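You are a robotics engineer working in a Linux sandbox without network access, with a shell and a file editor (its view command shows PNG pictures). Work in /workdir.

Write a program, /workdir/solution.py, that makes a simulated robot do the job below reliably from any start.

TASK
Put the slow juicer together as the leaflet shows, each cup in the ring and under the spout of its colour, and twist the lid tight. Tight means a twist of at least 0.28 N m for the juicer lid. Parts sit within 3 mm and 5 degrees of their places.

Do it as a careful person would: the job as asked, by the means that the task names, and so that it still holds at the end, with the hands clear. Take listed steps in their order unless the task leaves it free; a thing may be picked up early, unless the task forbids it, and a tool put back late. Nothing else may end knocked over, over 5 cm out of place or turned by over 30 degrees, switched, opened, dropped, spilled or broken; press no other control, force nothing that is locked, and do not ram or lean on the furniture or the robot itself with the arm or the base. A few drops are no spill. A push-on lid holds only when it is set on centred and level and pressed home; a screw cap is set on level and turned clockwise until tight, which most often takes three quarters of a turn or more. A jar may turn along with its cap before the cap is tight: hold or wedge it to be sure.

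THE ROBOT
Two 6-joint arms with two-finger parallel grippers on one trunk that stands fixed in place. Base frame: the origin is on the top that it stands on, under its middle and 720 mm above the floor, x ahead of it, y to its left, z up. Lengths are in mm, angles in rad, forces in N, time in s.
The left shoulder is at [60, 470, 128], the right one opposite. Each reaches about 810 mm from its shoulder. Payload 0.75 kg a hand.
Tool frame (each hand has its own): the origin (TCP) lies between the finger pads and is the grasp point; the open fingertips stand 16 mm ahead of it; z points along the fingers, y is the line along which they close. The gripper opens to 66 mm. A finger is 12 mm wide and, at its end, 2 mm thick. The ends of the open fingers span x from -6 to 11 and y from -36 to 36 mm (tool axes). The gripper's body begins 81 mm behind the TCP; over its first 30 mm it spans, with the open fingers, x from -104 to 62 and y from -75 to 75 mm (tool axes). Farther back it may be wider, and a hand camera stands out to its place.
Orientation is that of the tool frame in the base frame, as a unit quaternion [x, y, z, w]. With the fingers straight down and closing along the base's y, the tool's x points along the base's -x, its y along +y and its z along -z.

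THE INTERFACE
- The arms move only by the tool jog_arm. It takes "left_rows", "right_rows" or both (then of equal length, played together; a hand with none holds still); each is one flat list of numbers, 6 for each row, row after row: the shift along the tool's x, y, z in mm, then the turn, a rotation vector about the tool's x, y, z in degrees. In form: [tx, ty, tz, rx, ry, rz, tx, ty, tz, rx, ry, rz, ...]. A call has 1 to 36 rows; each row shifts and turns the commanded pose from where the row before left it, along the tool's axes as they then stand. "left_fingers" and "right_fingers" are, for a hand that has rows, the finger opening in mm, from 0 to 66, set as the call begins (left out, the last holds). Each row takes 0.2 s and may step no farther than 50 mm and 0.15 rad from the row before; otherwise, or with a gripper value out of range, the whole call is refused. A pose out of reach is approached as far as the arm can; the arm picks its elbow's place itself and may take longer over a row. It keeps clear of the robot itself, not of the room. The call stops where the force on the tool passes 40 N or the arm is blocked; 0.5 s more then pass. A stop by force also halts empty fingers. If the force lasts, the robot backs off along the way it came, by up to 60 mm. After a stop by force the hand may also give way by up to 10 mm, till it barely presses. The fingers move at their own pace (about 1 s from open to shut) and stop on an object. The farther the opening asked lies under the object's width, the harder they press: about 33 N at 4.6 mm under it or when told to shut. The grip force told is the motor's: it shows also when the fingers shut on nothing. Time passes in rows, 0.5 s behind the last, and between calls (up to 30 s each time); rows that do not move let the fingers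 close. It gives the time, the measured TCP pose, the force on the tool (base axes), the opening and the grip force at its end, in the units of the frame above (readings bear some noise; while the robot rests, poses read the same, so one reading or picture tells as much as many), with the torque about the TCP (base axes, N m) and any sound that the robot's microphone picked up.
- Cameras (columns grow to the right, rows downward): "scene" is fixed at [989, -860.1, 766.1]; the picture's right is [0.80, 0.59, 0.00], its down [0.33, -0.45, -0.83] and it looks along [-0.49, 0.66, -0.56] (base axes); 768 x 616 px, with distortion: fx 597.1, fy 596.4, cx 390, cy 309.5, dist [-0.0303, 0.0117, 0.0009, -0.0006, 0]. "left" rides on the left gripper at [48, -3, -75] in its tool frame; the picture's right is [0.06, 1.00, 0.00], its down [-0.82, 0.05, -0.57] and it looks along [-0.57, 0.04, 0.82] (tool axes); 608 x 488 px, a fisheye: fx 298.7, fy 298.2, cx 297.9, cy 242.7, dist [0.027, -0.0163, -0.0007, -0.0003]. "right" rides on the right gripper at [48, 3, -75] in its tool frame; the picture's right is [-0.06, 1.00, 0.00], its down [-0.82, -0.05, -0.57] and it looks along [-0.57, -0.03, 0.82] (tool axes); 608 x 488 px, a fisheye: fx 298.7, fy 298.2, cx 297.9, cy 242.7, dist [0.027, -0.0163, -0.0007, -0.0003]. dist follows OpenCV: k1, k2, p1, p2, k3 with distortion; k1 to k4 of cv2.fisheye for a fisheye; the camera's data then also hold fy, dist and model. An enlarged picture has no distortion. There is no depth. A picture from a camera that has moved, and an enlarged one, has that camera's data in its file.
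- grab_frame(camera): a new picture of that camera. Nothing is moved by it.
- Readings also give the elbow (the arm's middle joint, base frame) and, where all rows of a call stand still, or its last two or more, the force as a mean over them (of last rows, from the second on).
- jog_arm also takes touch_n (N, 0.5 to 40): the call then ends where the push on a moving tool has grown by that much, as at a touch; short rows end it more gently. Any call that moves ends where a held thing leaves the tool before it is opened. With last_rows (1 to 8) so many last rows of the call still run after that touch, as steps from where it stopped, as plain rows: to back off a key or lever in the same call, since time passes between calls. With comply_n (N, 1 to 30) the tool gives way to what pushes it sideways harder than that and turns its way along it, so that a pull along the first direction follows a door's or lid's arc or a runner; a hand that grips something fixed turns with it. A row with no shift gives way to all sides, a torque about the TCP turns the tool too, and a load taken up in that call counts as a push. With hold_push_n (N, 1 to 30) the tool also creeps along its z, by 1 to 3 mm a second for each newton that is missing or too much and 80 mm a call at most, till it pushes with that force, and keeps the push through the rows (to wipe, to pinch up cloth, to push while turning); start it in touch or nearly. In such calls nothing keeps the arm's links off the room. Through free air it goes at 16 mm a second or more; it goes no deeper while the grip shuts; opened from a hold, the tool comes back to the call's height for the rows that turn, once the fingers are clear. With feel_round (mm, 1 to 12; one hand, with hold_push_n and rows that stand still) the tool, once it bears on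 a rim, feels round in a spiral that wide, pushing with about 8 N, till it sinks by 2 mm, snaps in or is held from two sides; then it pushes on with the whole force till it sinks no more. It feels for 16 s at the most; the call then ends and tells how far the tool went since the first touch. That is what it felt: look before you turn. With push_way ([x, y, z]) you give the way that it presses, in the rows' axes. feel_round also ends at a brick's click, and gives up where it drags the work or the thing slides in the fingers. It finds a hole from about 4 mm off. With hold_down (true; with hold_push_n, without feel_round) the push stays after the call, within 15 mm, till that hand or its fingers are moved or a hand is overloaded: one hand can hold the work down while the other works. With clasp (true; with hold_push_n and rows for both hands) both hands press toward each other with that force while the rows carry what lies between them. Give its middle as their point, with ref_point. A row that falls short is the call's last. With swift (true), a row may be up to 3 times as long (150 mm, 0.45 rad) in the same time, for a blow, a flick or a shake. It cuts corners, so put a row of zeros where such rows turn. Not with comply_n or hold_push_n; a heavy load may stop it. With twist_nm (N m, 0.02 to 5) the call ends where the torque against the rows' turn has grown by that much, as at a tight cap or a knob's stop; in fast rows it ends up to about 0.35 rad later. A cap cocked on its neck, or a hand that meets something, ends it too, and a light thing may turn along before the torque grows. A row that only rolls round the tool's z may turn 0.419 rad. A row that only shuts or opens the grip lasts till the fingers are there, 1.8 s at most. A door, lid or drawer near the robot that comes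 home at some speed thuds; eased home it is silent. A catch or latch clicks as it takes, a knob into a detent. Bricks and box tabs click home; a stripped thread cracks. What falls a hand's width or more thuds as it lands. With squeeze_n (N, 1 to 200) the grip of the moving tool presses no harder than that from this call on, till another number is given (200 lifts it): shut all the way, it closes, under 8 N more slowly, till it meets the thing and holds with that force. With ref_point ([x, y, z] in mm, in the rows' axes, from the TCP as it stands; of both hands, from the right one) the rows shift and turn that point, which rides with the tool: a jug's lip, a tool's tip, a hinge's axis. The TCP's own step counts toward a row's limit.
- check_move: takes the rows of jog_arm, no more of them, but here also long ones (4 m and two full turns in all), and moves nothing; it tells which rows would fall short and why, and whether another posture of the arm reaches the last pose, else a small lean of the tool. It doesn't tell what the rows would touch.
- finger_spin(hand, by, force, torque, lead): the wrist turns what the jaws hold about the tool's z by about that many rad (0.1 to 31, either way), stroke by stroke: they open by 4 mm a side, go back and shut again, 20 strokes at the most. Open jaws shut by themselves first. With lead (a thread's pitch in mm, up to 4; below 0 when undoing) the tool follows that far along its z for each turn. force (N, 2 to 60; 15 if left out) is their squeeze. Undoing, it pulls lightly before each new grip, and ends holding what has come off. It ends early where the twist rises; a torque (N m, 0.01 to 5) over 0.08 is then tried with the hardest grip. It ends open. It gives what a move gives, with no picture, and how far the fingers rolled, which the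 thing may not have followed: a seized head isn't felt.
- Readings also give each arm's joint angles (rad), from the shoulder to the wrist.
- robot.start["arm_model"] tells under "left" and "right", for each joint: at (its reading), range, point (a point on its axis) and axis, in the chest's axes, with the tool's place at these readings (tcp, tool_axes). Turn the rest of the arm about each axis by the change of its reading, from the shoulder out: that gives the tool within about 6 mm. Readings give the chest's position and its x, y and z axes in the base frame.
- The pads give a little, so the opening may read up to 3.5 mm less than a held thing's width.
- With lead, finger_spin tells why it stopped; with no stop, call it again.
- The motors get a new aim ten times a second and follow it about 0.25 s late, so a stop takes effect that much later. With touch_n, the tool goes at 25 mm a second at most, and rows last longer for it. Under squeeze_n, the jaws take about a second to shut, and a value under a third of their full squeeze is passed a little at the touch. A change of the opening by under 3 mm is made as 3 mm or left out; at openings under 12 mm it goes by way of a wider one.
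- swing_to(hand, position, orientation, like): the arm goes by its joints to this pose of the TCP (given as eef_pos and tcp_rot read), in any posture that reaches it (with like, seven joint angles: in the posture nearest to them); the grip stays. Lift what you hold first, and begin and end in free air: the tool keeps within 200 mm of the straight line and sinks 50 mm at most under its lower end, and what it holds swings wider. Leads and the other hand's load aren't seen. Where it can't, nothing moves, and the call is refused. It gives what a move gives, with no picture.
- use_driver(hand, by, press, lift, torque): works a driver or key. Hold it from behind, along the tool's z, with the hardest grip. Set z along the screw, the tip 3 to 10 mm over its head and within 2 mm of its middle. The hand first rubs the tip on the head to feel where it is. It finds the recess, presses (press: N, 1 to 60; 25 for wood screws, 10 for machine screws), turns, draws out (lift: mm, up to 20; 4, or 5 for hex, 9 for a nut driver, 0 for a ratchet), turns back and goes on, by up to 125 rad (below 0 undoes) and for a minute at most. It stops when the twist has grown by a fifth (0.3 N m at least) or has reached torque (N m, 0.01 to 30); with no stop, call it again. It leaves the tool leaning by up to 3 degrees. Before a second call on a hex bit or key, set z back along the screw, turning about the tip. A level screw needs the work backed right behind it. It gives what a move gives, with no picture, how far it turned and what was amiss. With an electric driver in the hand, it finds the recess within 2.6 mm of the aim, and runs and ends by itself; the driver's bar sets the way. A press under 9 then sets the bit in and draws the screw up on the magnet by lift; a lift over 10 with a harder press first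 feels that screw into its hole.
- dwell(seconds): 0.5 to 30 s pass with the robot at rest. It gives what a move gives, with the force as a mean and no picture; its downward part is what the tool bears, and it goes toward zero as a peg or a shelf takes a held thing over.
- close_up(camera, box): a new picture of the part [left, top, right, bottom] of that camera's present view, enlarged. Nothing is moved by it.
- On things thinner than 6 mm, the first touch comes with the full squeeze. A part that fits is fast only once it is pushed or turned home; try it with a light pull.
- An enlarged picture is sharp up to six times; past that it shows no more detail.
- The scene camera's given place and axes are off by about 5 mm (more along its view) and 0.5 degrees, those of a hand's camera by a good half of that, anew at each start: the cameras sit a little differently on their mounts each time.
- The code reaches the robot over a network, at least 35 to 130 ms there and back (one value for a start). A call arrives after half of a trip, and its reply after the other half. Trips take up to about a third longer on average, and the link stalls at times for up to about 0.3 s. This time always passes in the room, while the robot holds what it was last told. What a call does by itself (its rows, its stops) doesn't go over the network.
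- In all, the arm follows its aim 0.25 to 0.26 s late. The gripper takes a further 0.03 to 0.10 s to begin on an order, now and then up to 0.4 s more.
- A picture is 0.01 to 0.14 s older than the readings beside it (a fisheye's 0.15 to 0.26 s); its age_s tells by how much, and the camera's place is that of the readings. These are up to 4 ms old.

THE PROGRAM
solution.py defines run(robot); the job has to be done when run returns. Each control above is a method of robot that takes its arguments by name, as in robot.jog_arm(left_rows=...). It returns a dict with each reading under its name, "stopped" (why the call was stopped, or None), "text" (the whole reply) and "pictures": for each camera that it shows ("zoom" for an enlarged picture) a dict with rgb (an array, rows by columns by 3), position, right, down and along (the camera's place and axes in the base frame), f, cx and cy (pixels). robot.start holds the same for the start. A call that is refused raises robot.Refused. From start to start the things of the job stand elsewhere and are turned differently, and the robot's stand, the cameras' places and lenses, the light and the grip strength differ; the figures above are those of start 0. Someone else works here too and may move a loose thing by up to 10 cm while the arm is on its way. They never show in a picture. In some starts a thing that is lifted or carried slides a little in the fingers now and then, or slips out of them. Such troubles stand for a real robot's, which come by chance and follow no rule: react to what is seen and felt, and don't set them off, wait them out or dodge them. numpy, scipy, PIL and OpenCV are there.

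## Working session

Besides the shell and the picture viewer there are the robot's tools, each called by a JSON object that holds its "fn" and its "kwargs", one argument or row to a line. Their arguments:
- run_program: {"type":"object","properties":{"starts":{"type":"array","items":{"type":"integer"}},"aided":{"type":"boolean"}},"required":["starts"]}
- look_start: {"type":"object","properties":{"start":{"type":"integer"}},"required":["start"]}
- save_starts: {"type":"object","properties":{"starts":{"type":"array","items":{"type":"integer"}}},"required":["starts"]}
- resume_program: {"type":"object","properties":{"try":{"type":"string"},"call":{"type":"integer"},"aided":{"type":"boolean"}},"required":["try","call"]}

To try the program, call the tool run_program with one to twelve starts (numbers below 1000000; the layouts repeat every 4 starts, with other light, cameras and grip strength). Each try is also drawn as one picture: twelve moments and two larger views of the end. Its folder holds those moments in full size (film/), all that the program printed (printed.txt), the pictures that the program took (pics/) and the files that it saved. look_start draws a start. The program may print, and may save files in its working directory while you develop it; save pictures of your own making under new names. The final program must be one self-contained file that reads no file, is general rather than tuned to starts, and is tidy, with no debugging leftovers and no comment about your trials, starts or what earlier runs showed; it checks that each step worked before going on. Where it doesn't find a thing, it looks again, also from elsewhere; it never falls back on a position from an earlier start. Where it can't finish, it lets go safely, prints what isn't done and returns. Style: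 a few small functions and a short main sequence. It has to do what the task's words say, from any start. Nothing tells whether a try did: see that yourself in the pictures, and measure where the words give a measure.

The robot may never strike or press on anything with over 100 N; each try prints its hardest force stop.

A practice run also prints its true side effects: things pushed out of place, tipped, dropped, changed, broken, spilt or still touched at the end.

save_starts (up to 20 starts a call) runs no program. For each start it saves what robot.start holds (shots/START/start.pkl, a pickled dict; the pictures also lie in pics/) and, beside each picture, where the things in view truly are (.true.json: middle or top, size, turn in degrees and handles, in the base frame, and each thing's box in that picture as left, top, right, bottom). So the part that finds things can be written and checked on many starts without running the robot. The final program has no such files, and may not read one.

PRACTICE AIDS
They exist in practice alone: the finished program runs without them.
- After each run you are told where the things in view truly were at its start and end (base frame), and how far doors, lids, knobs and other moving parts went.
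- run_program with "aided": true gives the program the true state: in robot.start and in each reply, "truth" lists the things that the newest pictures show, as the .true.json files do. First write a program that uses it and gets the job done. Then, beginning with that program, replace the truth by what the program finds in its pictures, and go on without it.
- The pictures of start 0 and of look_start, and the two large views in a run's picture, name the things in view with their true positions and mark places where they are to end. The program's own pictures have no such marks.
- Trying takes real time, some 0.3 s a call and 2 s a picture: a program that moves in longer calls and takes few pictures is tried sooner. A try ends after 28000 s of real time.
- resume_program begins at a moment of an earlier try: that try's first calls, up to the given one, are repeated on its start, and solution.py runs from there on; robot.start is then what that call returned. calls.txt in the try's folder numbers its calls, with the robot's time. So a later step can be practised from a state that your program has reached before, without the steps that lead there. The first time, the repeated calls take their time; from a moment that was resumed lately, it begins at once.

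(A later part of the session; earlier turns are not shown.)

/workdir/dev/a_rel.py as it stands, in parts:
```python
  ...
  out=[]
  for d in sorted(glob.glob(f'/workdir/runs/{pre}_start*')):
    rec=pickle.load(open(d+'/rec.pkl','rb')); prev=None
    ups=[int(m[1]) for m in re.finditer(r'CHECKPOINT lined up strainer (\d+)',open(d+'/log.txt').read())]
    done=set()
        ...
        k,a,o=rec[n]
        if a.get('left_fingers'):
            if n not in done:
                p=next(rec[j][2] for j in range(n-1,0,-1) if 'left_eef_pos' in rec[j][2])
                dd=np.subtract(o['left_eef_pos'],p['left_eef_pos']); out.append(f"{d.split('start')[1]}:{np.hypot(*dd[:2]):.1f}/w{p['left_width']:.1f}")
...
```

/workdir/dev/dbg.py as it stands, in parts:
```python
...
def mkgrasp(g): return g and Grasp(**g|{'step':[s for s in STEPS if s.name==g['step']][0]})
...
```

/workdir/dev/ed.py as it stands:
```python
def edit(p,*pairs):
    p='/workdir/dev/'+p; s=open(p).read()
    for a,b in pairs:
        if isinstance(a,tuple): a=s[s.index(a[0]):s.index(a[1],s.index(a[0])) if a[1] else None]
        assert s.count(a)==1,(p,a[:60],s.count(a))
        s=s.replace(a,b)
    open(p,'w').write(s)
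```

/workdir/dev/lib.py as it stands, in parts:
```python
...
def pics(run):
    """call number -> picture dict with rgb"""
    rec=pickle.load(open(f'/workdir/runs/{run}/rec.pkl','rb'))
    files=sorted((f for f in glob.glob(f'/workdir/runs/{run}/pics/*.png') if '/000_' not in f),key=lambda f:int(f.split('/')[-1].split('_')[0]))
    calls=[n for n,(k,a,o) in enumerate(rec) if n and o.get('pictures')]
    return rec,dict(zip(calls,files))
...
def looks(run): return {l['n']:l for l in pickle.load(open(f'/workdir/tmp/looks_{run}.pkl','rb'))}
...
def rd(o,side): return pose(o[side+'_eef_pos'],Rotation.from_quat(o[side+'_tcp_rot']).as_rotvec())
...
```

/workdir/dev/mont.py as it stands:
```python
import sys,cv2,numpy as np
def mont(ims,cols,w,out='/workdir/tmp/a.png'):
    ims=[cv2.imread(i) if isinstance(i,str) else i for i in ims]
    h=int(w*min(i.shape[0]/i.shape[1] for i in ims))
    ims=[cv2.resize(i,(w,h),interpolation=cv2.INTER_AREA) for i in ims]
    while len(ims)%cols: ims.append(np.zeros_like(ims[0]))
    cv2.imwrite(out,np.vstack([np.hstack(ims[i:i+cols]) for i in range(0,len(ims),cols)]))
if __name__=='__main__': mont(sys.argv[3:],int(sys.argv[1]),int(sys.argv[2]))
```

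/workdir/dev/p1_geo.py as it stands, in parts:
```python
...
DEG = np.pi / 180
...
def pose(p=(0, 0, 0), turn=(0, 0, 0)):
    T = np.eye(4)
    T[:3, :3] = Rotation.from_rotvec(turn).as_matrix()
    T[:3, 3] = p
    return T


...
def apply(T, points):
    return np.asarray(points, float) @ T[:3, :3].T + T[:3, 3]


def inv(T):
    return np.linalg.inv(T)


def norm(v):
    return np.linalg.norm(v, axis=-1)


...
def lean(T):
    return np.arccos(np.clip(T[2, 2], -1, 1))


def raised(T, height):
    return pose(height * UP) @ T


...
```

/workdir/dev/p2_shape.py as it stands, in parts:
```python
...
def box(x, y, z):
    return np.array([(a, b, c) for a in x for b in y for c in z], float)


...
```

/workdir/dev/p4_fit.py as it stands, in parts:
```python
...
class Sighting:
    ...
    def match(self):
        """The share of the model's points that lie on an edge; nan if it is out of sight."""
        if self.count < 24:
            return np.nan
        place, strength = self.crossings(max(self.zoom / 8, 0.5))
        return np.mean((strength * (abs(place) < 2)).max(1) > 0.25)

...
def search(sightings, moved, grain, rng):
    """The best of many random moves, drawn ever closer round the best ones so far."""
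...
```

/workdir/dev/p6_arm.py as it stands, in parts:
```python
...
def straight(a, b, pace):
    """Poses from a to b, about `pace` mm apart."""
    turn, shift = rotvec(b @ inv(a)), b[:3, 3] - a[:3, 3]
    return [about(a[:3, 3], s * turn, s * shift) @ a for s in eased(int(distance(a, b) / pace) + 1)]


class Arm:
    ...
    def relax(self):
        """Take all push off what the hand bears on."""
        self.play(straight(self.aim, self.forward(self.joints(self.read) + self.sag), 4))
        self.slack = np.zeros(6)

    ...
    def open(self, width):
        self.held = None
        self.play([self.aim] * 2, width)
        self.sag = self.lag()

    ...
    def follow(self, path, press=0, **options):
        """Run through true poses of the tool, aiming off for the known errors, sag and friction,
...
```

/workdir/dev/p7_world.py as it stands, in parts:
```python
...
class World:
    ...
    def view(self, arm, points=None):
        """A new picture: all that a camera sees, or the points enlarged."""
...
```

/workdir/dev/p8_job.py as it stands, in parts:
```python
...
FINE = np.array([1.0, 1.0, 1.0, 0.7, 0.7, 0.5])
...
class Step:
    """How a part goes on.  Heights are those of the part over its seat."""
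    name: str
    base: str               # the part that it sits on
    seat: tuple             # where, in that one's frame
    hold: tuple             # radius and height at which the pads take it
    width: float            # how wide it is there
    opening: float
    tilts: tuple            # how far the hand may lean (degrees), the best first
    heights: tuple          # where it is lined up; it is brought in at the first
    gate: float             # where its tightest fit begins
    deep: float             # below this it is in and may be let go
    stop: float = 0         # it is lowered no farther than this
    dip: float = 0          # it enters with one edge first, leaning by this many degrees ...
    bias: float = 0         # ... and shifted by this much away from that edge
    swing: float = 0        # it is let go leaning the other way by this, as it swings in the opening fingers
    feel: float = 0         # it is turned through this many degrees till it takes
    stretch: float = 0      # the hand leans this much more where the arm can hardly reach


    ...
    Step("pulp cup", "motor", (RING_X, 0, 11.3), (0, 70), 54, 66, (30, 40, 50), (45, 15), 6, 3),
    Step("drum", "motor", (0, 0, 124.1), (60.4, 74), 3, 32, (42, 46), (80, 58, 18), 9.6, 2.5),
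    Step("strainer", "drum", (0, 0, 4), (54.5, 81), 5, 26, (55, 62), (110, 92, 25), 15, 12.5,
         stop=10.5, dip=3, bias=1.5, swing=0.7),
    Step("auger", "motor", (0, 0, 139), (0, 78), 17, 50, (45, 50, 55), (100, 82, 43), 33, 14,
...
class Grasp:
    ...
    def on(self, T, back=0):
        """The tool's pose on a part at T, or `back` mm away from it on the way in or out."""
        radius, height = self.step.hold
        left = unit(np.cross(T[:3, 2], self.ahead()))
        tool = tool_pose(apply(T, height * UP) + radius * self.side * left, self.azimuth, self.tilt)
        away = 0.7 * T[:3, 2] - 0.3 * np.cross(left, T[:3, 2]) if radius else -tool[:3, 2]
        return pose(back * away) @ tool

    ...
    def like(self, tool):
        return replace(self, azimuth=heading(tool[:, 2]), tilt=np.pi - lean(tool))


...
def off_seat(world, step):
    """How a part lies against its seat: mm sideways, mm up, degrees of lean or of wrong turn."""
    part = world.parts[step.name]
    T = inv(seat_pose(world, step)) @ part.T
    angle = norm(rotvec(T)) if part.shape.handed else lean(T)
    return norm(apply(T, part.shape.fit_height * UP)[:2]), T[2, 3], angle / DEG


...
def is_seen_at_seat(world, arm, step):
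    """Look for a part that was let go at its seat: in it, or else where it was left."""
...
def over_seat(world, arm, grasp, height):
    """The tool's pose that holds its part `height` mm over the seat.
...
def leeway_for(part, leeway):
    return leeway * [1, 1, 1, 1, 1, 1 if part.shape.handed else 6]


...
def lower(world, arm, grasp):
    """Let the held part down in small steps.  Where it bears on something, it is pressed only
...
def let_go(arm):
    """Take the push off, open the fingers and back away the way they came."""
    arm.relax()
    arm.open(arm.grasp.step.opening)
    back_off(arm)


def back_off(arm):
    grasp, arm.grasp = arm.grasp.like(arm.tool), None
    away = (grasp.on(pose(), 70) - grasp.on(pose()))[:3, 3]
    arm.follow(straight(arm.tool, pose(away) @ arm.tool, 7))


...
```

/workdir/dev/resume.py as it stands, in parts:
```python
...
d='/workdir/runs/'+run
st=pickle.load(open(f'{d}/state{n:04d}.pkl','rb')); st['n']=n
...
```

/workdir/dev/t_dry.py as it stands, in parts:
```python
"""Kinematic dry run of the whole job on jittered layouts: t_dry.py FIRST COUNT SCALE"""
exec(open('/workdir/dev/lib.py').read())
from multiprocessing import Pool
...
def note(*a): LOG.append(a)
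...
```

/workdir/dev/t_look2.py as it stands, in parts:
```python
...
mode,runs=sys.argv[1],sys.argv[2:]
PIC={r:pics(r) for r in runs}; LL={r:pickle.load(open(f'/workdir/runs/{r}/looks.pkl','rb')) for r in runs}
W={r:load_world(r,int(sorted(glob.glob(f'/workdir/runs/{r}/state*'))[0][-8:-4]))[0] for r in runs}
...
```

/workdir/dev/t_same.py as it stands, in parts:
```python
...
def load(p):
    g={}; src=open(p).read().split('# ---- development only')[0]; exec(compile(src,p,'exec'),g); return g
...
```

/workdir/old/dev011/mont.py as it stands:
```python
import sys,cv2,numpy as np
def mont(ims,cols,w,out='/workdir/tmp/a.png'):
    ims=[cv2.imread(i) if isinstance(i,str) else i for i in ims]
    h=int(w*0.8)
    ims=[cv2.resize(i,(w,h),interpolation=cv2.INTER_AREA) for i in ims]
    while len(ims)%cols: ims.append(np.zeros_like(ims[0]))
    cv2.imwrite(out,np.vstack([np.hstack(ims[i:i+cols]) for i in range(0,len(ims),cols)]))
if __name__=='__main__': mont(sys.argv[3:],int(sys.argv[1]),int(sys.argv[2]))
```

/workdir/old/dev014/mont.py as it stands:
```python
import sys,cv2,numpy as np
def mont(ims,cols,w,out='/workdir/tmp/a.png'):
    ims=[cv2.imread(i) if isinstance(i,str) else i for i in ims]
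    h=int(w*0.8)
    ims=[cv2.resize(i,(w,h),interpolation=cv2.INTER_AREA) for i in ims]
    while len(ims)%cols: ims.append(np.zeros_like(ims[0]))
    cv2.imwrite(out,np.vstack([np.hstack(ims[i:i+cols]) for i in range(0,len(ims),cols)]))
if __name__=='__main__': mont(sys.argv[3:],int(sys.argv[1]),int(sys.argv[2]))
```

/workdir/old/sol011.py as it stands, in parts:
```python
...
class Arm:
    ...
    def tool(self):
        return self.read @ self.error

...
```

```bash
cd /workdir; grep -h 'PLAN strainer' runs/03[459]_start*/log.txt | awk '{print int($7/10)*10, $9}' | sort | uniq -c | tr '\n' ';'; echo; for d in runs/03[459]_start*; do echo -n "${d##*start}:$(grep -c 'lined up drum' $d/log.txt)/$(sed -n '/PLAN drum/,/CHECKPOINT strainer/p' $d/log.txt | grep -c 'OFF drum') "; done; echo; awk -F'[][|]' '$2>=203 && $2<=250' runs/039_start60/log.txt | sed 's/ s:.*est/ est/' | grep -v ' lower' | cut -c1-150 | uniq -w 22 | head -60
```

```text
      2 -20 1;     10 -30 1;      8 -50 1;      5 -60 1;     11 -70 -1;
36:1/5 37:1/4 38:1/5 39:1/4 40:1/5 41:1/4 42:1/6 43:1/4 44:1/4 45:1/4 46:1/4 47:1/5 48:1/4 49:1/4 50:2/11 51:1/4 52:1/4 53:1/5 54:2/12 55:1/4 56:1/5 57:0/0 58:1/4 59:1/5 60:2/9 61:1/6 62:1/4 63:1/7 
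[203|274]       steer [ 0.  16.7  0.   3.4 -8.   5.1] [-0. 24. -0.] [-1.   0.7 -3.5  0.2  0.7  0.1] [-0.7 -1.1  1.4]
[204|274]       steer [  0.  -12.6   0.  -10.4  -4.6   9. ] [ -0. -24.  -0.] [ 0.6 -0.7  2.8 -0.3 -0.6 -0.2] [ 3.5 -0.4 -1. ]
[205|275]       steer [ 0.  12.7  0.  -1.6  2.5  1.1] [-0. 24. -0.] [-1.4 -1.1 -4.3 -0.5  0.8 -0.2] [-0.7 -0.4 -0.1]
[206|276]       steer [-10.9   0.    0.   28.5  12.5 -34.3] [-8. -0. -0.] [-0.9  0.  -3.   0.9  0.7  0.1] [-0.4  0.4  1. ]
[208|276]  look drum 34.1 est [ -87.4 -315.9    7.9    0. ] TRUE [ -89. -315.    8.    0.]
[209|278]       steer [ 14.3 -17.9   0.  -13.6 -13.3  20.7] [  8. -24.  -0.] [ 0.1 -0.5  4.2 -0.1 -0.9 -0.1] [ 3.  -0.2 -2.5]
[210|279]       steer [ 0.  18.1  0.   1.3 -1.1 -2.4] [-0. 24. -0.] [-1.4 -0.2 -4.4 -0.4  0.9 -0.2] [-2.6 -1.1  0. ]
[211|280]       steer [-15.    0.    0.   27.3  14.8 -37.8] [-8. -0. -0.] [-0.3  0.  -2.5  0.6  0.2  0.4] [-1.4  1.2  0.2]
[212|280]       steer [-5.5  0.   0.   7.2  2.4 -6.4] [ 0. -0. -0.] [ 0.6 -0.4 -1.8  0.7  0.   0.2] [-1.2  1.6  0.8]
[213|281]       steer [ 0.   0.   0.  -0.6 -0.4  1.6] [ 0. -0. -0.] [ 1.  -0.7 -1.9  0.7  0.   0. ] [-1.9 -0.5 -0.4]
[213|281] grasp miss [ 1.  -0.7 -1.9  0.7  0.   0. ]
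[214|282] width 4.20
[217|284]  look drum 23.4 est [ -86.8 -325.8   42.4    0.9] TRUE [ -88. -325.   41.    1.]
[217|284] travel right gap 28 up 120.00 0.00 q [ 0.8  0.3  1.1  0.3  1.  -0.5] 0.02
[219|298]   arrived [-0.8 -0.5 -1.8 -0.2  0.2 -0.3]
[222|298]  look drum 72.9 est [  1.2  -1.4 199.6   0.7] TRUE [  1.  -2. 199.   1.]
[222|298]   OFF drum [ 2.4 75.5  0.8] [ 1.4 -1.9]
[223|303]       steer [  0.    0.   59.3  22.2 -51.9 -22.2] [-0.  -0.  10.7] [-0.8  1.9  0.7 -0.5  0.3 -0.2] [-0.1  0.7  0.4]
[224|304]       steer [ 0.   0.   5.3 -8.  -2.1  3. ] [-0. -0.  0.] [ 0.3  1.3 -1.  -0.7  0.  -0.3] [ 0.4  0.4 -0.2]
[226|306]       steer [ 0.  -3.9  0.  -5.9 -4.5 -1.2] [ 0.  -4.2 -0. ] [-0.5 -1.2 -2.3 -0.4  0.2 -0.2] [ 2.5  5.4 -3. ]
[227|307]       steer [ 0.   0.   0.   1.8 -2.6 -1.9] [ 0.  0. -0.] [-0.4 -0.5 -1.9 -0.3  0.2  0. ] [ 4.   4.5 -1.1]
[230|307]  look drum 60.6 est [  1.3  -2.5 139.1   0.2] TRUE [  1.  -3. 140.   0.]
[230|307]   OFF drum [ 3.  15.   0.2] [ 1.4 -2.7]
[231|312]       steer [ 0.  -1.7  0.  11.1 -1.7 -0.9] [ 0.  0. -0.] [ 1.7  0.3  1.1  0.2 -0.2 -0.1] [ 5.1  4.6 -0.8]
[232|313]       steer [ 0.   0.   0.  -0.4  8.7  2.8] [ 0.  0. -0.] [-1.  -0.7 -0.3  0.2  0.3 -0. ] [ 2.2  2.5 -2.4]
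[233|313]       steer [ 0.   0.   0.  -2.8 -2.4  0.1] [ 0.  0. -0.] [-0.5 -1.7 -0.   0.   0.1 -0.2] [ 2.4  2.7 -1.8]
[234|314]       steer [ 0.   0.   0.   3.2 -2.8 -4.4] [ 0.  0. -0.] [-0.1 -0.7  0.8  0.2  0.1 -0.2] [ 2.5  3.4 -1.3]
[234|314] CHECKPOINT lined up drum 234
[235|315]       steer [  0.    0.   26.   10.8 -26.3 -17.8] [0. 0. 0.] [ 0.5 -0.5  1.1  0.4 -0.1 -0.1] [ 4.7  4.8 -0.5]
[236|316]       steer [ 0.   0.  11.9  4.4 -9.2 -7.1] [0. 0. 0.] [ 0.8 -1.   0.1  0.5 -0.3 -0.4] [4.7 6.2 0.2]
[237|317]       steer [  0.    0.   12.1   7.7  -8.4 -11.5] [0. 0. 0.] [ 0.2 -0.2  1.8  0.6 -0.6  0.3] [3.1 4.  0.9]
[238|318]       steer [  0.    0.   11.4   1.  -11.2   4.4] [0. 0. 0.] [-0.2 -0.   1.2  1.  -0.6  0. ] [4.3 4.7 2.4]
[239|319]       steer [ 0.   0.  11.4 -1.3 -9.7 -0.4] [0. 0. 0.] [-1.2 -0.7  1.5  1.  -1.  -0.1] [2.5 4.  3.2]
[240|320]       steer [  0.    0.   13.7  -0.1 -15.9  -3.2] [0. 0. 0.] [-2.3  0.1  0.4  1.2 -1.  -0.2] [1.9 5.3 4.3]
[241|320]       steer [  0.    0.   14.5  -6.4 -17.6  -2.9] [0. 0. 0.] [-3.7  0.7 -0.1  1.  -1.2  0.1] [1.4 4.8 3.3]
[242|321]       steer [ -8.8   0.   15.1  15.  -17.1 -16.6] [-0.  0.  0.] [-3.7  1.7  0.8  1.6 -1.5 -0.1] [0.  5.3 5.3]
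[243|323]       steer [ -9.5   0.   12.4   9.8  -9.2 -16.2] [0. 0. 0.] [-3.2  2.2  2.8  2.3 -1.8  0.2] [0.9 4.7 4.6]
[244|324]       steer [  0.    0.   10.2 -26.7 -11.   18.9] [0. 0. 0.] [-2.4  1.4  3.8  2.  -2.8 -0.1] [3.6 7.1 3. ]
[245|326]       steer [-12.8  36.7 -70.8 -23.1  87.5  39.4] [ -4.7  24.  -16. ] [-1.5  1.7  3.4  0.6 -0.6  0.2] [-9.2 -5.6  2.6]
[246|326]       steer [  0.    5.9   0.  -16.9   0.5  15.1] [0. 0. 0.] [-1.7  1.8  2.5  0.6 -0.4  0.1] [-7.7 -3.4  3.7]
[247|327]       steer [  0.    5.9   0.  -17.3   0.9  12.7] [-0.  0.  0.] [-1.1  1.5  2.9  0.3 -0.7 -0.2] [-8.4 -5.8  5.1]
[250|327]  look drum 57.2 est [  1.2   0.1 130.7   3.5] TRUE [  1.   0. 128.   4.]
[250|327]   OFF drum [3.8 6.6 3.7] [3.8 0. ]
```

```bash
cd /workdir; python3 - <<'E'
import glob,re,numpy as np
z=[]
for f in glob.glob('/workdir/runs/028_start*/log.txt')+glob.glob('/workdir/runs/03[459]_start*/log.txt'):
    for l in open(f):
        if ' steer ' in l:
            m=re.findall(r'\[([-\d. e+]+)\]',l); v=np.array(m[-2].split(),float); z.append((v[2],f.split('/')[-2],l.split(']')[0]))
z.sort(reverse=True); print(len(z)); print([(a,b[:3]+b[9:],c) for a,b,c in z if a>9.5][:40])
E
python3 - <<'E'
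exec(open('/workdir/dev/ed.py').read())
edit('p8_job.py',
('(42, 46), (80, 58, 18), 9.6, 2.5)','(42, 46), (80, 58, 42, 18), 9.6, 2.5)'),
('stop=10.5, dip=3, bias=1.5, swing=0.7),','stop=10.5, dip=3, bias=1.5, swing=0.7, loosen=13),'),
('''    feel: float = 0 ''','''    loosen: float = 0       # if given, the fingers open only this far to let go, so as not to shove a rim
    feel: float = 0 '''),
('''    arm.relax()
    arm.open(arm.grasp.step.opening)
''','''    arm.relax()
    arm.open(arm.grasp.step.loosen or arm.grasp.step.opening)
'''))
E
cat > dev/x9.py <<'E'
def go(world, st):
    arm=world.arms[st['arm']=='right']; grasp=mkgrasp(st['grasp']); step=grasp.step
    note('CHECKPOINT lined up strainer',0)
    ok=lower(world,arm,grasp)
    goal=raised(over_seat(world, arm, grasp, 0), off_seat(world, step)[1]); arm.go(goal, leeway_for(arm.held, FINE))
    a=arm.read; w=arm.width; arm.relax(); arm.open(step.loosen); print(ok,w,arm.width,'jump',(arm.read-a)[:3,3]); back_off(arm)
    print(is_seen_at_seat(world, arm, step),np.round(off_seat(world,step),1))
E
python3 dev/resume.py 039_start60 331 x9.py
```

```text
4897
[(np.float64(26.0), '03963', '[221|295'), (np.float64(21.9), '03963', '[212|276'), (np.float64(19.9), '03963', '[213|277'), (np.float64(18.7), '03963', '[214|279'), (np.float64(18.2), '03963', '[215|281'), (np.float64(17.5), '03963', '[216|283')]
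/workdir/runs/039_start60/pics/000_scene.png
built 1162481
```

{"fn": "resume_program", "kwargs": {
  "try": "039_start60",
  "call": 331,
  "aided": true
}}

```text
start 60: the program ran to its end; ended at 442 s after 15 calls; force stops 0; side effects: none; picture: runs/040_start60/film.png
truly, at the start (base frame, mm): juicer motor middle [470.0, -50.0, 87.0], turned 89.0 degrees; juice cup middle [537.0, -410.0, 56.0], turned 90.0 degrees; pulp cup middle [548.0, 354.0, 56.0], turned 99.0 degrees; juicer drum middle [399.0, -340.0, 51.0], turned 90.0 degrees; juicer strainer middle [560.0, 215.0, 46.0], turned 99.0 degrees; juicer auger middle [537.0, -280.0, 51.0], turned 90.0 degrees; juicer pusher middle [416.0, 168.0, 50.0], turned 99.0 degrees; juicer lid middle [407.0, 308.0, 51.0], turned 99.0 degrees; juicer leaflet middle [187.0, -25.0, 133.0], turned 95.0 degrees; grey draining board middle [477.0, 264.0, 4.0], turned 99.0 degrees; white draining board middle [459.0, -340.0, 4.0], turned 90.0 degrees
truly, at the end (base frame, mm): juicer motor middle [481.0, -54.0, 87.0], turned 92.0 degrees; juice cup middle [486.0, -162.0, 60.0], turned 153.0 degrees; pulp cup middle [476.0, 53.0, 60.0], turned 49.0 degrees; juicer drum middle [482.0, -52.0, 171.0], turned 93.0 degrees; juicer strainer middle [483.0, -52.0, 170.0], turned 68.0 degrees; juicer auger middle [537.0, -280.0, 51.0], turned 90.0 degrees; juicer pusher middle [416.0, 168.0, 50.0], turned 99.0 degrees; juicer lid middle [407.0, 308.0, 51.0], turned 99.0 degrees; juicer leaflet middle [187.0, -25.0, 133.0], turned 95.0 degrees; white draining board middle [459.0, -340.0, 4.0], turned 90.0 degrees; grey draining board middle [477.0, 264.0, 4.0], turned 99.0 degrees
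True 6.3 13.2 jump [-1.8 -2.5  0.1]
True [2.4 3.5 3.3]
```

```bash
cd /workdir; cat > dev/x9.py <<'E'
def tell(world,arm,tag):
    r=world.robot; v=world.view(None,apply(arm.tool,box((-25,25),(-25,25),(-20,30)))); cv2.imwrite(f'z_{r.n}.png',v.rgb[...,::-1])
    t=r.truth; print(tag,*[f"{t[k]['centre']} y{t[k]['yaw']:.0f} t{t[k].get('tilt',0)}".replace('.0','') for k in('drum','strainer')],'| hand',np.round(arm.read[:3,3],1),arm.width,arm.force)
def go(world, st):
    arm=world.arms[st['arm']=='right']; grasp=mkgrasp(st['grasp']); step=grasp.step
    ok=lower(world,arm,grasp)
    goal=raised(over_seat(world, arm, grasp, 0), off_seat(world, step)[1]); arm.go(goal, leeway_for(arm.held, FINE)); tell(world,arm,'swung')
    arm.relax(); tell(world,arm,'relaxed'); arm.open(step.loosen); tell(world,arm,'open')
    g=arm.grasp.like(arm.tool); away=(g.on(pose(), 70) - g.on(pose()))[:3, 3]; a=arm.tool
    for s in (0.06,0.14,0.3):
        arm.follow(straight(arm.tool,pose(away*s)@a,3)); tell(world,arm,f'back {s}')
E
python3 dev/resume.py 039_start60 331 x9.py
```

```text
/workdir/runs/039_start60/pics/000_scene.png
built 1162899
```

{"fn": "resume_program", "kwargs": {
  "try": "039_start60",
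  "call": 331,
  "aided": true
}}

```text
start 60: the program ran to its end; ended at 448 s after 23 calls; force stops 0; side effects: none; picture: runs/041_start60/film.png
truly, at the start (base frame, mm): juicer motor middle [470.0, -50.0, 87.0], turned 89.0 degrees; juice cup middle [537.0, -410.0, 56.0], turned 90.0 degrees; pulp cup middle [548.0, 354.0, 56.0], turned 99.0 degrees; juicer drum middle [399.0, -340.0, 51.0], turned 90.0 degrees; juicer strainer middle [560.0, 215.0, 46.0], turned 99.0 degrees; juicer auger middle [537.0, -280.0, 51.0], turned 90.0 degrees; juicer pusher middle [416.0, 168.0, 50.0], turned 99.0 degrees; juicer lid middle [407.0, 308.0, 51.0], turned 99.0 degrees; juicer leaflet middle [187.0, -25.0, 133.0], turned 95.0 degrees; grey draining board middle [477.0, 264.0, 4.0], turned 99.0 degrees; white draining board middle [459.0, -340.0, 4.0], turned 90.0 degrees
truly, at the end (base frame, mm): juicer motor middle [481.0, -54.0, 87.0], turned 92.0 degrees; juice cup middle [486.0, -162.0, 60.0], turned 153.0 degrees; pulp cup middle [476.0, 53.0, 60.0], turned 49.0 degrees; juicer drum middle [481.0, -52.0, 171.0], turned 94.0 degrees; juicer strainer middle [480.0, -52.0, 170.0], turned 67.0 degrees; juicer auger middle [537.0, -280.0, 51.0], turned 90.0 degrees; juicer pusher middle [416.0, 168.0, 50.0], turned 99.0 degrees; juicer lid middle [407.0, 308.0, 51.0], turned 99.0 degrees; juicer leaflet middle [187.0, -25.0, 133.0], turned 95.0 degrees; grey draining board middle [477.0, 264.0, 4.0], turned 99.0 degrees; white draining board middle [459.0, -340.0, 4.0], turned 90.0 degrees
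swung [481, -53, 168] y92 t0 [480, -54, 177] y61 t1 | hand [505.9   2.4 221.7] 6.3 [ 1.4 -2.2  4.8]
relaxed [481, -53, 168] y92 t0 [480, -54, 177] y61 t1 | hand [506.5   2.1 221.6] 6.3 [ 1.1 -1.4 -0.3]
open [481, -53, 168] y93 t0 [480, -54, 177] y61 t1 | hand [504.3  -0.  222.2] 13.2 [ 0.6 -2.1 -1.7]
back 0.06 [481, -53, 168] y93 t0 [479, -54, 177] y62 t1 | hand [503.5   0.  222.4] 13.2 [ 4.2 -6.1 -2.4]
back 0.14 [479, -53, 170] y93 t2 [477, -53, 179] y62 t1 | hand [500.9   0.8 225. ] 12.9 [ 4.8 -7.5 -2.3]
back 0.3 [481, -52, 171] y94 t3 [481, -52, 170] y66 t3 | hand [500.4   5.1 244.6] 13.2 [-0.4 -0.4 -3.4]
```

```bash
cd /workdir; python3 dev/mont.py 3 1500 $(ls runs/041_start60/z_*.png | sort)
```

```text
(no output)
```

View /workdir/tmp/a.png

```text
read_image /workdir/tmp/a.png failed: ret.returncode=1, ret.stderr=b'convert: the picture is 4500x2398 pixels; each side may be at most 4096\n'
```

```bash
cd /workdir; python3 dev/mont.py 3 480 $(ls runs/041_start60/z_*.png | sort)
```

```text
(no output)
```

View /workdir/tmp/a.png

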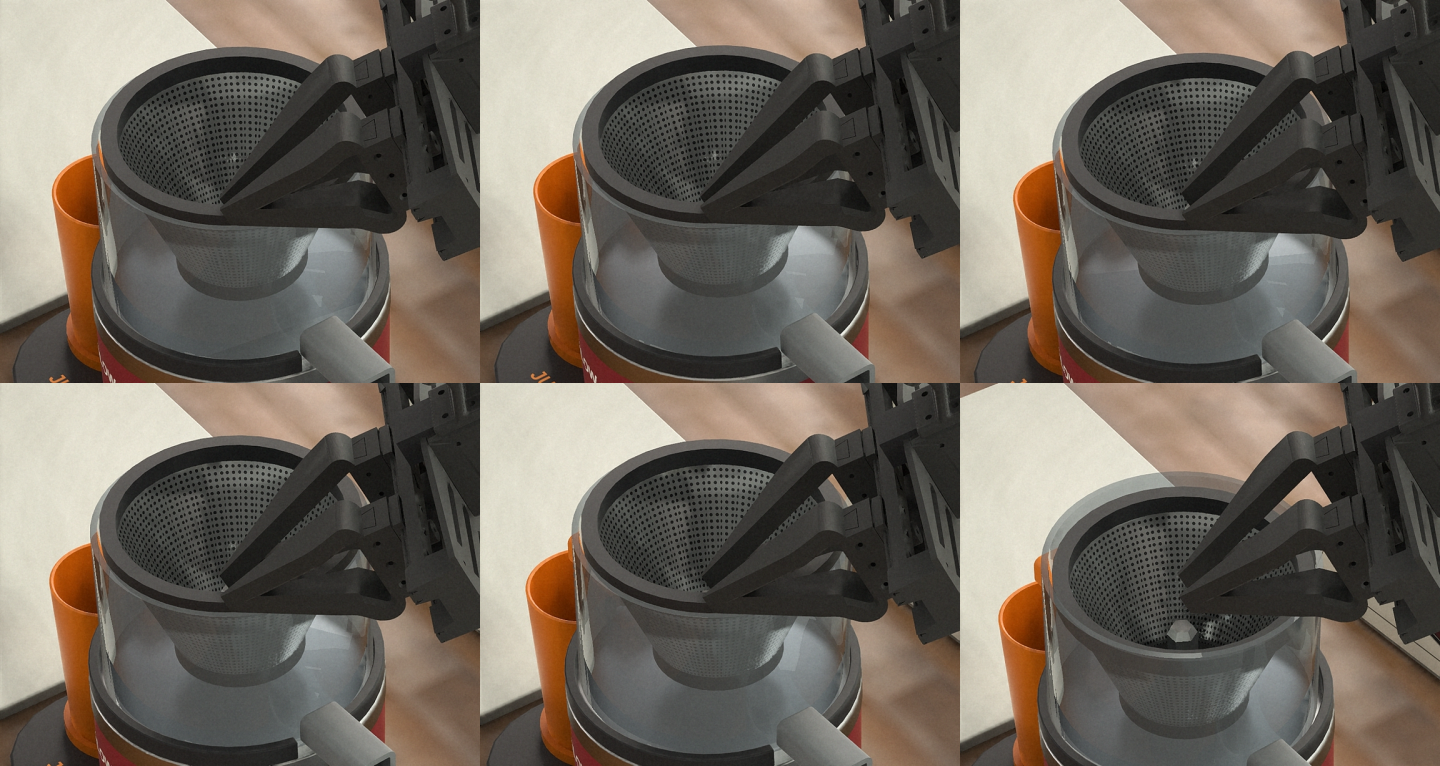

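```bash
cd /workdir
cat > dev/a_tip.py <<'E'
exec(open('/workdir/dev/lib.py').read())
import re
rows=[]
for pre in sys.argv[1:]:
  for d in sorted(glob.glob(f'/workdir/runs/{pre}_start*')):
    try: rec=pickle.load(open(d+'/rec.pkl','rb')); L=pickle.load(open(d+'/looks.pkl','rb'))
    except Exception: continue
    log=open(d+'/log.txt').read(); done=set()
    for u in [int(m[1]) for m in re.finditer(r'CHECKPOINT lined up strainer (\d+)',log)]:
      n=next((n for n in range(u,min(u+60,len(rec))) if rec[n][1].get('left_fingers')),None)
      if n is None or n in done: continue
      done.add(n)
      p=next(rec[j][2] for j in range(n-1,0,-1) if 'left_eef_pos' in rec[j][2]); o=rec[n][2]
      l=[l for l in L if l['n']<n][-1]; a=l['arms'][0]; tool=rd(p,'left')@inv(a['read'])@a['tool']; S=tool@a['in_hand']
      tip=apply(tool,[9.1,0,16])[2]; rim=l['parts']['drum'][2,3]+85
      off=re.search(r'OFF strainer (\[.*?\])',log[log.index(next(x for x in log.split('\n') if x.startswith('[') and int(re.match(r'\[(\d+)',x)[1])>n)):])
      rows.append((rim-tip,f"{d.split('/')[-1].replace('_start','.')} h{S[2,3]-rim+81:.1f} grip{S[2,3]+75-tip:.1f} t{(np.pi-lean(tool))/DEG:.0f} w{p['left_width']:.1f} jump{norm(np.subtract(o['left_eef_pos'],p['left_eef_pos'])[:2]):.1f} after{off and off[1]}"))
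for a,b in sorted(rows): print(f'{a:.1f}',b)
E
python3 dev/a_tip.py 028 034 035 039; ls runs/035_start48/looks.pkl runs/034_start40/looks.pkl
```

```text
-3.4 034.41 h14.2 grip4.8 t65 w6.5 jump0.3 after[ 0.7 -0.   0.1]
-2.8 035.49 h15.6 grip6.7 t64 w6.5 jump0.1 after[ 0.7 -0.1  0.2]
-2.7 034.40 h12.7 grip4.0 t64 w6.1 jump0.1 after[ 1.8 10.2  1.1]
-1.8 035.55 h12.8 grip5.0 t61 w5.0 jump7.4 after[ 0.4 -0.   0.1]
-1.7 034.44 h13.2 grip5.5 t63 w6.5 jump1.3 after[0.8 0.  0.1]
-1.7 028.34 h9.0 grip1.4 t62 w4.8 jump5.9 after[ 0.3 -0.   0. ]
-1.6 035.56 h12.4 grip4.8 t64 w6.2 jump0.1 after[ 0.1 -0.1  0.1]
-1.6 035.52 h13.3 grip5.7 t62 w6.2 jump0.3 after[ 0.4 -0.1  0.1]
-1.5 028.35 h11.1 grip3.6 t63 w5.2 jump8.3 after[ 0.5 -0.1  0.2]
-1.1 034.38 h12.8 grip5.7 t63 w5.2 jump0.8 after[ 0.8 -0.   0.2]
-1.1 035.59 h16.0 grip8.9 t61 w6.3 jump9.0 after[ 0.8 -0.   0.1]
-1.1 034.42 h10.6 grip3.6 t62 w5.0 jump1.1 after[ 1.5 10.4  0.9]
-0.9 034.37 h9.8 grip2.8 t65 w5.1 jump0.1 after[ 0.5 -0.1  0.1]
-0.8 035.58 h12.7 grip5.9 t66 w5.1 jump7.0 after[ 0.1 -0.   0. ]
-0.7 028.29 h9.4 grip2.7 t64 w5.3 jump8.1 after[0.1 0.  0. ]
-0.5 035.51 h12.2 grip5.7 t66 w5.0 jump7.2 after[0.6 0.  0.2]
-0.2 034.36 h10.4 grip4.3 t62 w6.0 jump2.8 after[ 0.8 -0.1  0.1]
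-0.1 035.53 h9.8 grip3.7 t56 w5.0 jump5.3 after[ 0.3 -0.   0.1]
0.2 035.48 h9.9 grip4.1 t61 w5.5 jump8.3 after[ 1.1 -0.1  0.1]
0.4 039.60 h10.8 grip5.2 t65 w6.3 jump8.5 after[2.7 3.5 3.3]
0.5 034.43 h8.4 grip2.9 t63 w5.0 jump6.7 after[0.2 0.  0. ]
0.6 039.63 h11.8 grip6.4 t62 w5.2 jump6.3 after[ 0.8 -0.1  0.1]
0.7 034.42 h7.8 grip2.4 t65 w5.0 jump5.2 after[1.  0.1 0.1]
0.7 034.46 h9.0 grip3.7 t63 w5.0 jump5.0 after[ 0.6 -0.1  0.1]
0.7 035.54 h10.2 grip5.0 t62 w5.3 jump6.1 after[ 0.9 -0.1  0.1]
0.9 028.28 h10.4 grip5.2 t62 w6.2 jump7.9 after[ 0.4 -0.   0.1]
1.0 039.61 h11.3 grip6.3 t62 w4.8 jump5.0 after[ 1.3 -0.1  0.1]
1.1 028.33 h9.8 grip4.9 t62 w5.1 jump7.7 after[ 0.6 -0.1  0.1]
1.1 039.62 h12.1 grip7.2 t62 w5.1 jump7.1 after[0.7 0.  0. ]
1.3 034.47 h9.1 grip4.4 t61 w5.9 jump7.2 after[0.6 0.  0.1]
1.4 034.45 h10.6 grip6.0 t62 w5.3 jump5.3 after[ 0.1 -0.1  0. ]
1.5 034.39 h7.5 grip3.0 t64 w4.9 jump6.0 after[0.9 0.  0.1]
1.5 035.50 h10.3 grip5.8 t63 w5.0 jump7.8 after[ 0.5 -0.1  0.1]
2.1 028.27 h10.4 grip6.5 t60 w5.3 jump5.7 after[ 0.6 -0.   0.1]
3.3 039.60 h8.3 grip5.6 t60 w7.8 jump1.5 after[2.  7.4 0.2]
runs/034_start40/looks.pkl
runs/035_start48/looks.pkl
```

```bash
cd /workdir; python3 - <<'E'
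s=open('dev/a_tip.py').read()
s=s.replace("      rows.append(","      pre_=[x for x in log.split('\\n') if x.startswith('[') and int(re.match(r'\\[(\\d+)',x)[1])<n]; bo=[x for x in pre_ if 'OFF strainer' in x][-1]; tr=[x for x in pre_ if 'look strainer' in x][-1].split('TRUE')[1]; h=float(re.search(r'OFF strainer \\[(.*?)\\]',bo)[1].split()[1])\n      rows.append(")
s=s.replace("h{S[2,3]-rim+81:.1f} grip{S[2,3]+75-tip:.1f} t{(np.pi-lean(tool))/DEG:.0f}","h{h:.1f} true{''.join(tr.split()[-2:])} grip{h-6+rim-tip:.1f}").replace("after{off and off[1]}","end{off[1].split()[1]}")
open('dev/a_tip.py','w').write(s)
E
python3 dev/a_tip.py 034 035 039 | paste - - | column -t -s$'\t'; awk -F'[][|]' '/lined up strainer/{f=1} f&&/CHECKPOINT auger/{exit} f' runs/035_start49/log.txt | sed 's/ s:.*est/ est/; s/steer \[[^]]*\] \[[^]]*\]/steer/' | cut -c1-110
```

```text
[198|220] CHECKPOINT lined up strainer 198
[198|220]    lower 22.82 0
[199|223]       steer [-1.  -0.5  1.3 -0.4  0.1 -0. ] [-0.6  0.6  0.7]
[199|223]    lower 21.74 1.10
[200|223]       steer [-0.1  0.7 -3.5  0.2  0.4  0.5] [-1.2  3.1  0. ]
[200|223]    lower 15.85 0.00
[201|224]       steer [ 1.1  0.1  3.3 -0.1 -0.4 -0. ] [ 0.8 -0.4  2. ]
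[201|224]    lower 16.74 1.77
[202|225]       steer [-1.1 -0.7 -0.6 -0.  -0.  -0.6] [ 0.6 -0.1 -0.2]
[202|225]    lower 13.76 0.68
[203|226]       steer [ 0.1 -0.5  1.3  0.4  0.   0.7] [ 0.6 -2.   3.6]
[203|226]    lower 12.60 0.20
[204|227]       steer [ 0.7 -1.1  3.4  0.3 -0.7  1.1] [ 3.2 -4.9  7.5]
[204|227]    lower 13.47 2.53
[205|228]       steer [ 0.  -0.7  2.7 -0.6 -0.1  1. ] [ 5.  -4.7  5.8]
[205|228]    lower 13.67 4.94
[206|229]       steer [-0.6  1.8  1.6  0.3  0.2  1. ] [ 2.1 -0.7  6.1]
[206|229]    lower 12.76 7.42
[209|229]  look strainer 55.9 est [ -1.1   1.8 140.1   0.5] TRUE [ -1.   2. 141.   1.]
[209|229]   OFF strainer [ 1.1 12.2  0.5] [0.3 1.2]
[210|231]       steer [-0.   0.4  1.6  0.1 -0.3  1.7] [ 2.5 -1.2  7.1]
[211|232]       steer [ 0.   0.3  1.9 -0.1 -0.2  1.9] [ 2.8 -2.4  6. ]
[212|234]       steer [-0.6 -0.2  1.9 -0.4 -0.3  1.8] [ 3.5 -5.2  8.5]
[213|235]       steer [-0.6 -0.3  1.9 -0.6 -0.7  1.7] [ 4.8 -5.   9.6]
[214|236]       steer [-0.6  0.1  1.6 -0.3 -0.6  1.7] [ 3.2 -2.7  7.8]
[214|236]   OFF strainer [ 0.6 13.8  1. ] [-0.2 -0.9]
[220|241]  look strainer 70.9 est [ -0.2   0.7 127.8   0.2] TRUE [  0.   1. 129.   0.]
[220|241]   OFF strainer [ 0.7 -0.1  0.2] [-0.2  0.4]bash: column: command not found
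```

```bash
cd /workdir; python3 dev/a_tip.py 034 035 039 | paste - - 
```

```text
-3.4 034.41 h11.5 true139.2.] grip2.1 w6.5 jump0.3 end0.7	-2.8 035.49 h13.8 true141.1.] grip5.0 w6.5 jump0.1 end0.7
-2.7 034.40 h11.1 true139.1.] grip2.4 w6.1 jump0.1 end1.8	-1.8 035.55 h10.6 true136.2.] grip2.8 w5.0 jump7.4 end0.4
-1.7 034.44 h12.1 true140.1.] grip4.4 w6.5 jump1.3 end0.	-1.6 035.56 h10.9 true139.1.] grip3.3 w6.2 jump0.1 end0.1
-1.6 035.52 h12.1 true141.0.] grip4.5 w6.2 jump0.3 end0.4	-1.1 034.38 h12.1 true140.1.] grip5.0 w5.2 jump0.8 end0.8
-1.1 035.59 h12.1 true137.2.] grip5.0 w6.3 jump9.0 end0.8	-1.1 034.42 h10.9 true138.1.] grip3.8 w5.0 jump1.1 end1.5
-0.9 034.37 h10.8 true137.2.] grip3.9 w5.1 jump0.1 end0.5	-0.8 035.58 h11.7 true135.5.] grip4.9 w5.1 jump7.0 end0.1
-0.5 035.51 h10.2 true131.3.] grip3.7 w5.0 jump7.2 end0.	-0.2 034.36 h8.6 true135.2.] grip2.4 w6.0 jump2.8 end0.8
-0.1 035.53 h9.2 true136.2.] grip3.1 w5.0 jump5.3 end0.3	0.2 035.48 h10.0 true138.1.] grip4.2 w5.5 jump8.3 end1.1
0.4 039.60 h10.3 true139.0.] grip4.7 w6.3 jump8.5 end3.5	0.5 034.43 h9.6 true137.1.] grip4.1 w5.0 jump6.7 end0.
0.6 039.63 h10.6 true135.2.] grip5.2 w5.2 jump6.3 end0.8	0.7 034.42 h8.3 true135.2.] grip3.0 w5.0 jump5.2 end0.1
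0.7 034.46 h8.7 true136.1.] grip3.4 w5.0 jump5.0 end0.6	0.7 035.54 h9.4 true137.1.] grip4.1 w5.3 jump6.1 end0.9
1.0 039.61 h10.2 true138.1.] grip5.2 w4.8 jump5.0 end1.3	1.1 039.62 h11.5 true140.0.] grip6.6 w5.1 jump7.1 end0.
1.3 034.47 h8.9 true136.2.] grip4.2 w5.9 jump7.2 end0.	1.4 034.45 h9.7 true138.1.] grip5.1 w5.3 jump5.3 end0.1
1.5 034.39 h7.5 true135.1.] grip3.0 w4.9 jump6.0 end0.	1.5 035.50 h9.6 true138.0.] grip5.1 w5.0 jump7.8 end0.5
3.3 039.60 h7.8 true136.1.] grip5.1 w7.8 jump1.5 end7.4	
```

```bash
cd /workdir; cat > dev/x9.py <<'E'
def tell(world,arm,tag):
    r=world.robot; v=world.view(None,apply(arm.tool,box((-25,25),(-25,25),(-20,30))))
    t=r.truth; print(tag,*[f"{t[k]['centre']} y{t[k]['yaw']:.0f} t{t[k].get('tilt',0)}".replace('.0','') for k in('drum','strainer')],'| hand',np.round(arm.read[:3,3],1),arm.width,arm.force)
def go(world, st):
    arm=world.arms[st['arm']=='right']; grasp=mkgrasp(st['grasp']); step=grasp.step
    ok=lower(world,arm,grasp)
    goal=raised(over_seat(world, arm, grasp, 0), off_seat(world, step)[1]); arm.go(goal, leeway_for(arm.held, FINE))
    arm.relax(); arm.open(step.loosen); tell(world,arm,'open'); a=arm.tool
    for s in (4,8,13,25):
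        arm.follow(straight(arm.tool,raised(a,s),3)); tell(world,arm,f'up {s}')
E
python3 dev/resume.py 039_start60 331 x9.py
```

```text
/workdir/runs/039_start60/pics/000_scene.png
built 1162715
```

{"fn": "resume_program", "kwargs": {
  "try": "039_start60",
  "call": 331,
  "aided": true
}}

```text
start 60: the program ran to its end; ended at 448 s after 22 calls; force stops 0; side effects: none; picture: runs/042_start60/film.png
truly, at the start (base frame, mm): juicer motor middle [470.0, -50.0, 87.0], turned 89.0 degrees; juice cup middle [537.0, -410.0, 56.0], turned 90.0 degrees; pulp cup middle [548.0, 354.0, 56.0], turned 99.0 degrees; juicer drum middle [399.0, -340.0, 51.0], turned 90.0 degrees; juicer strainer middle [560.0, 215.0, 46.0], turned 99.0 degrees; juicer auger middle [537.0, -280.0, 51.0], turned 90.0 degrees; juicer pusher middle [416.0, 168.0, 50.0], turned 99.0 degrees; juicer lid middle [407.0, 308.0, 51.0], turned 99.0 degrees; juicer leaflet middle [187.0, -25.0, 133.0], turned 95.0 degrees; grey draining board middle [477.0, 264.0, 4.0], turned 99.0 degrees; white draining board middle [459.0, -340.0, 4.0], turned 90.0 degrees
truly, at the end (base frame, mm): juicer motor middle [481.0, -54.0, 87.0], turned 92.0 degrees; juice cup middle [486.0, -162.0, 60.0], turned 153.0 degrees; pulp cup middle [476.0, 53.0, 60.0], turned 49.0 degrees; juicer drum middle [481.0, -54.0, 168.0], turned 91.0 degrees; juicer strainer middle [481.0, -55.0, 167.0], turned 65.0 degrees; juicer auger middle [537.0, -280.0, 51.0], turned 90.0 degrees; juicer pusher middle [416.0, 168.0, 50.0], turned 99.0 degrees; juicer lid middle [407.0, 308.0, 51.0], turned 99.0 degrees; juicer leaflet middle [187.0, -25.0, 133.0], turned 95.0 degrees; grey draining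 board middle [477.0, 264.0, 4.0], turned 99.0 degrees; white draining board middle [459.0, -340.0, 4.0], turned 90.0 degrees
open [481, -53, 168] y92 t1 [480, -54, 178] y61 t0 | hand [505.2  -1.1 223.2] 12.9 [ 1.4 -2.3 -0.3]
up 4 [481, -54, 169] y93 t1 [480, -55, 178] y61 t1 | hand [504.1  -1.6 224.3] 13.2 [-1.4 -0.4 -3.5]
up 8 [481, -54, 171] y93 t2 [480, -55, 181] y61 t1 | hand [504.4  -2.1 226.9] 12.9 [-1.  -2.4 -5.9]
up 13 [482, -52, 176] y92 t3 [481, -53, 186] y60 t3 | hand [505.5  -2.1 233.3] 12.9 [-0.8 -2.4 -6.3]
up 25 [481, -54, 168] y91 t0 [481, -55, 167] y65 t0 | hand [510.1   4.6 257.9] 13.2 [ 0.3  0.2 -3.1]
```

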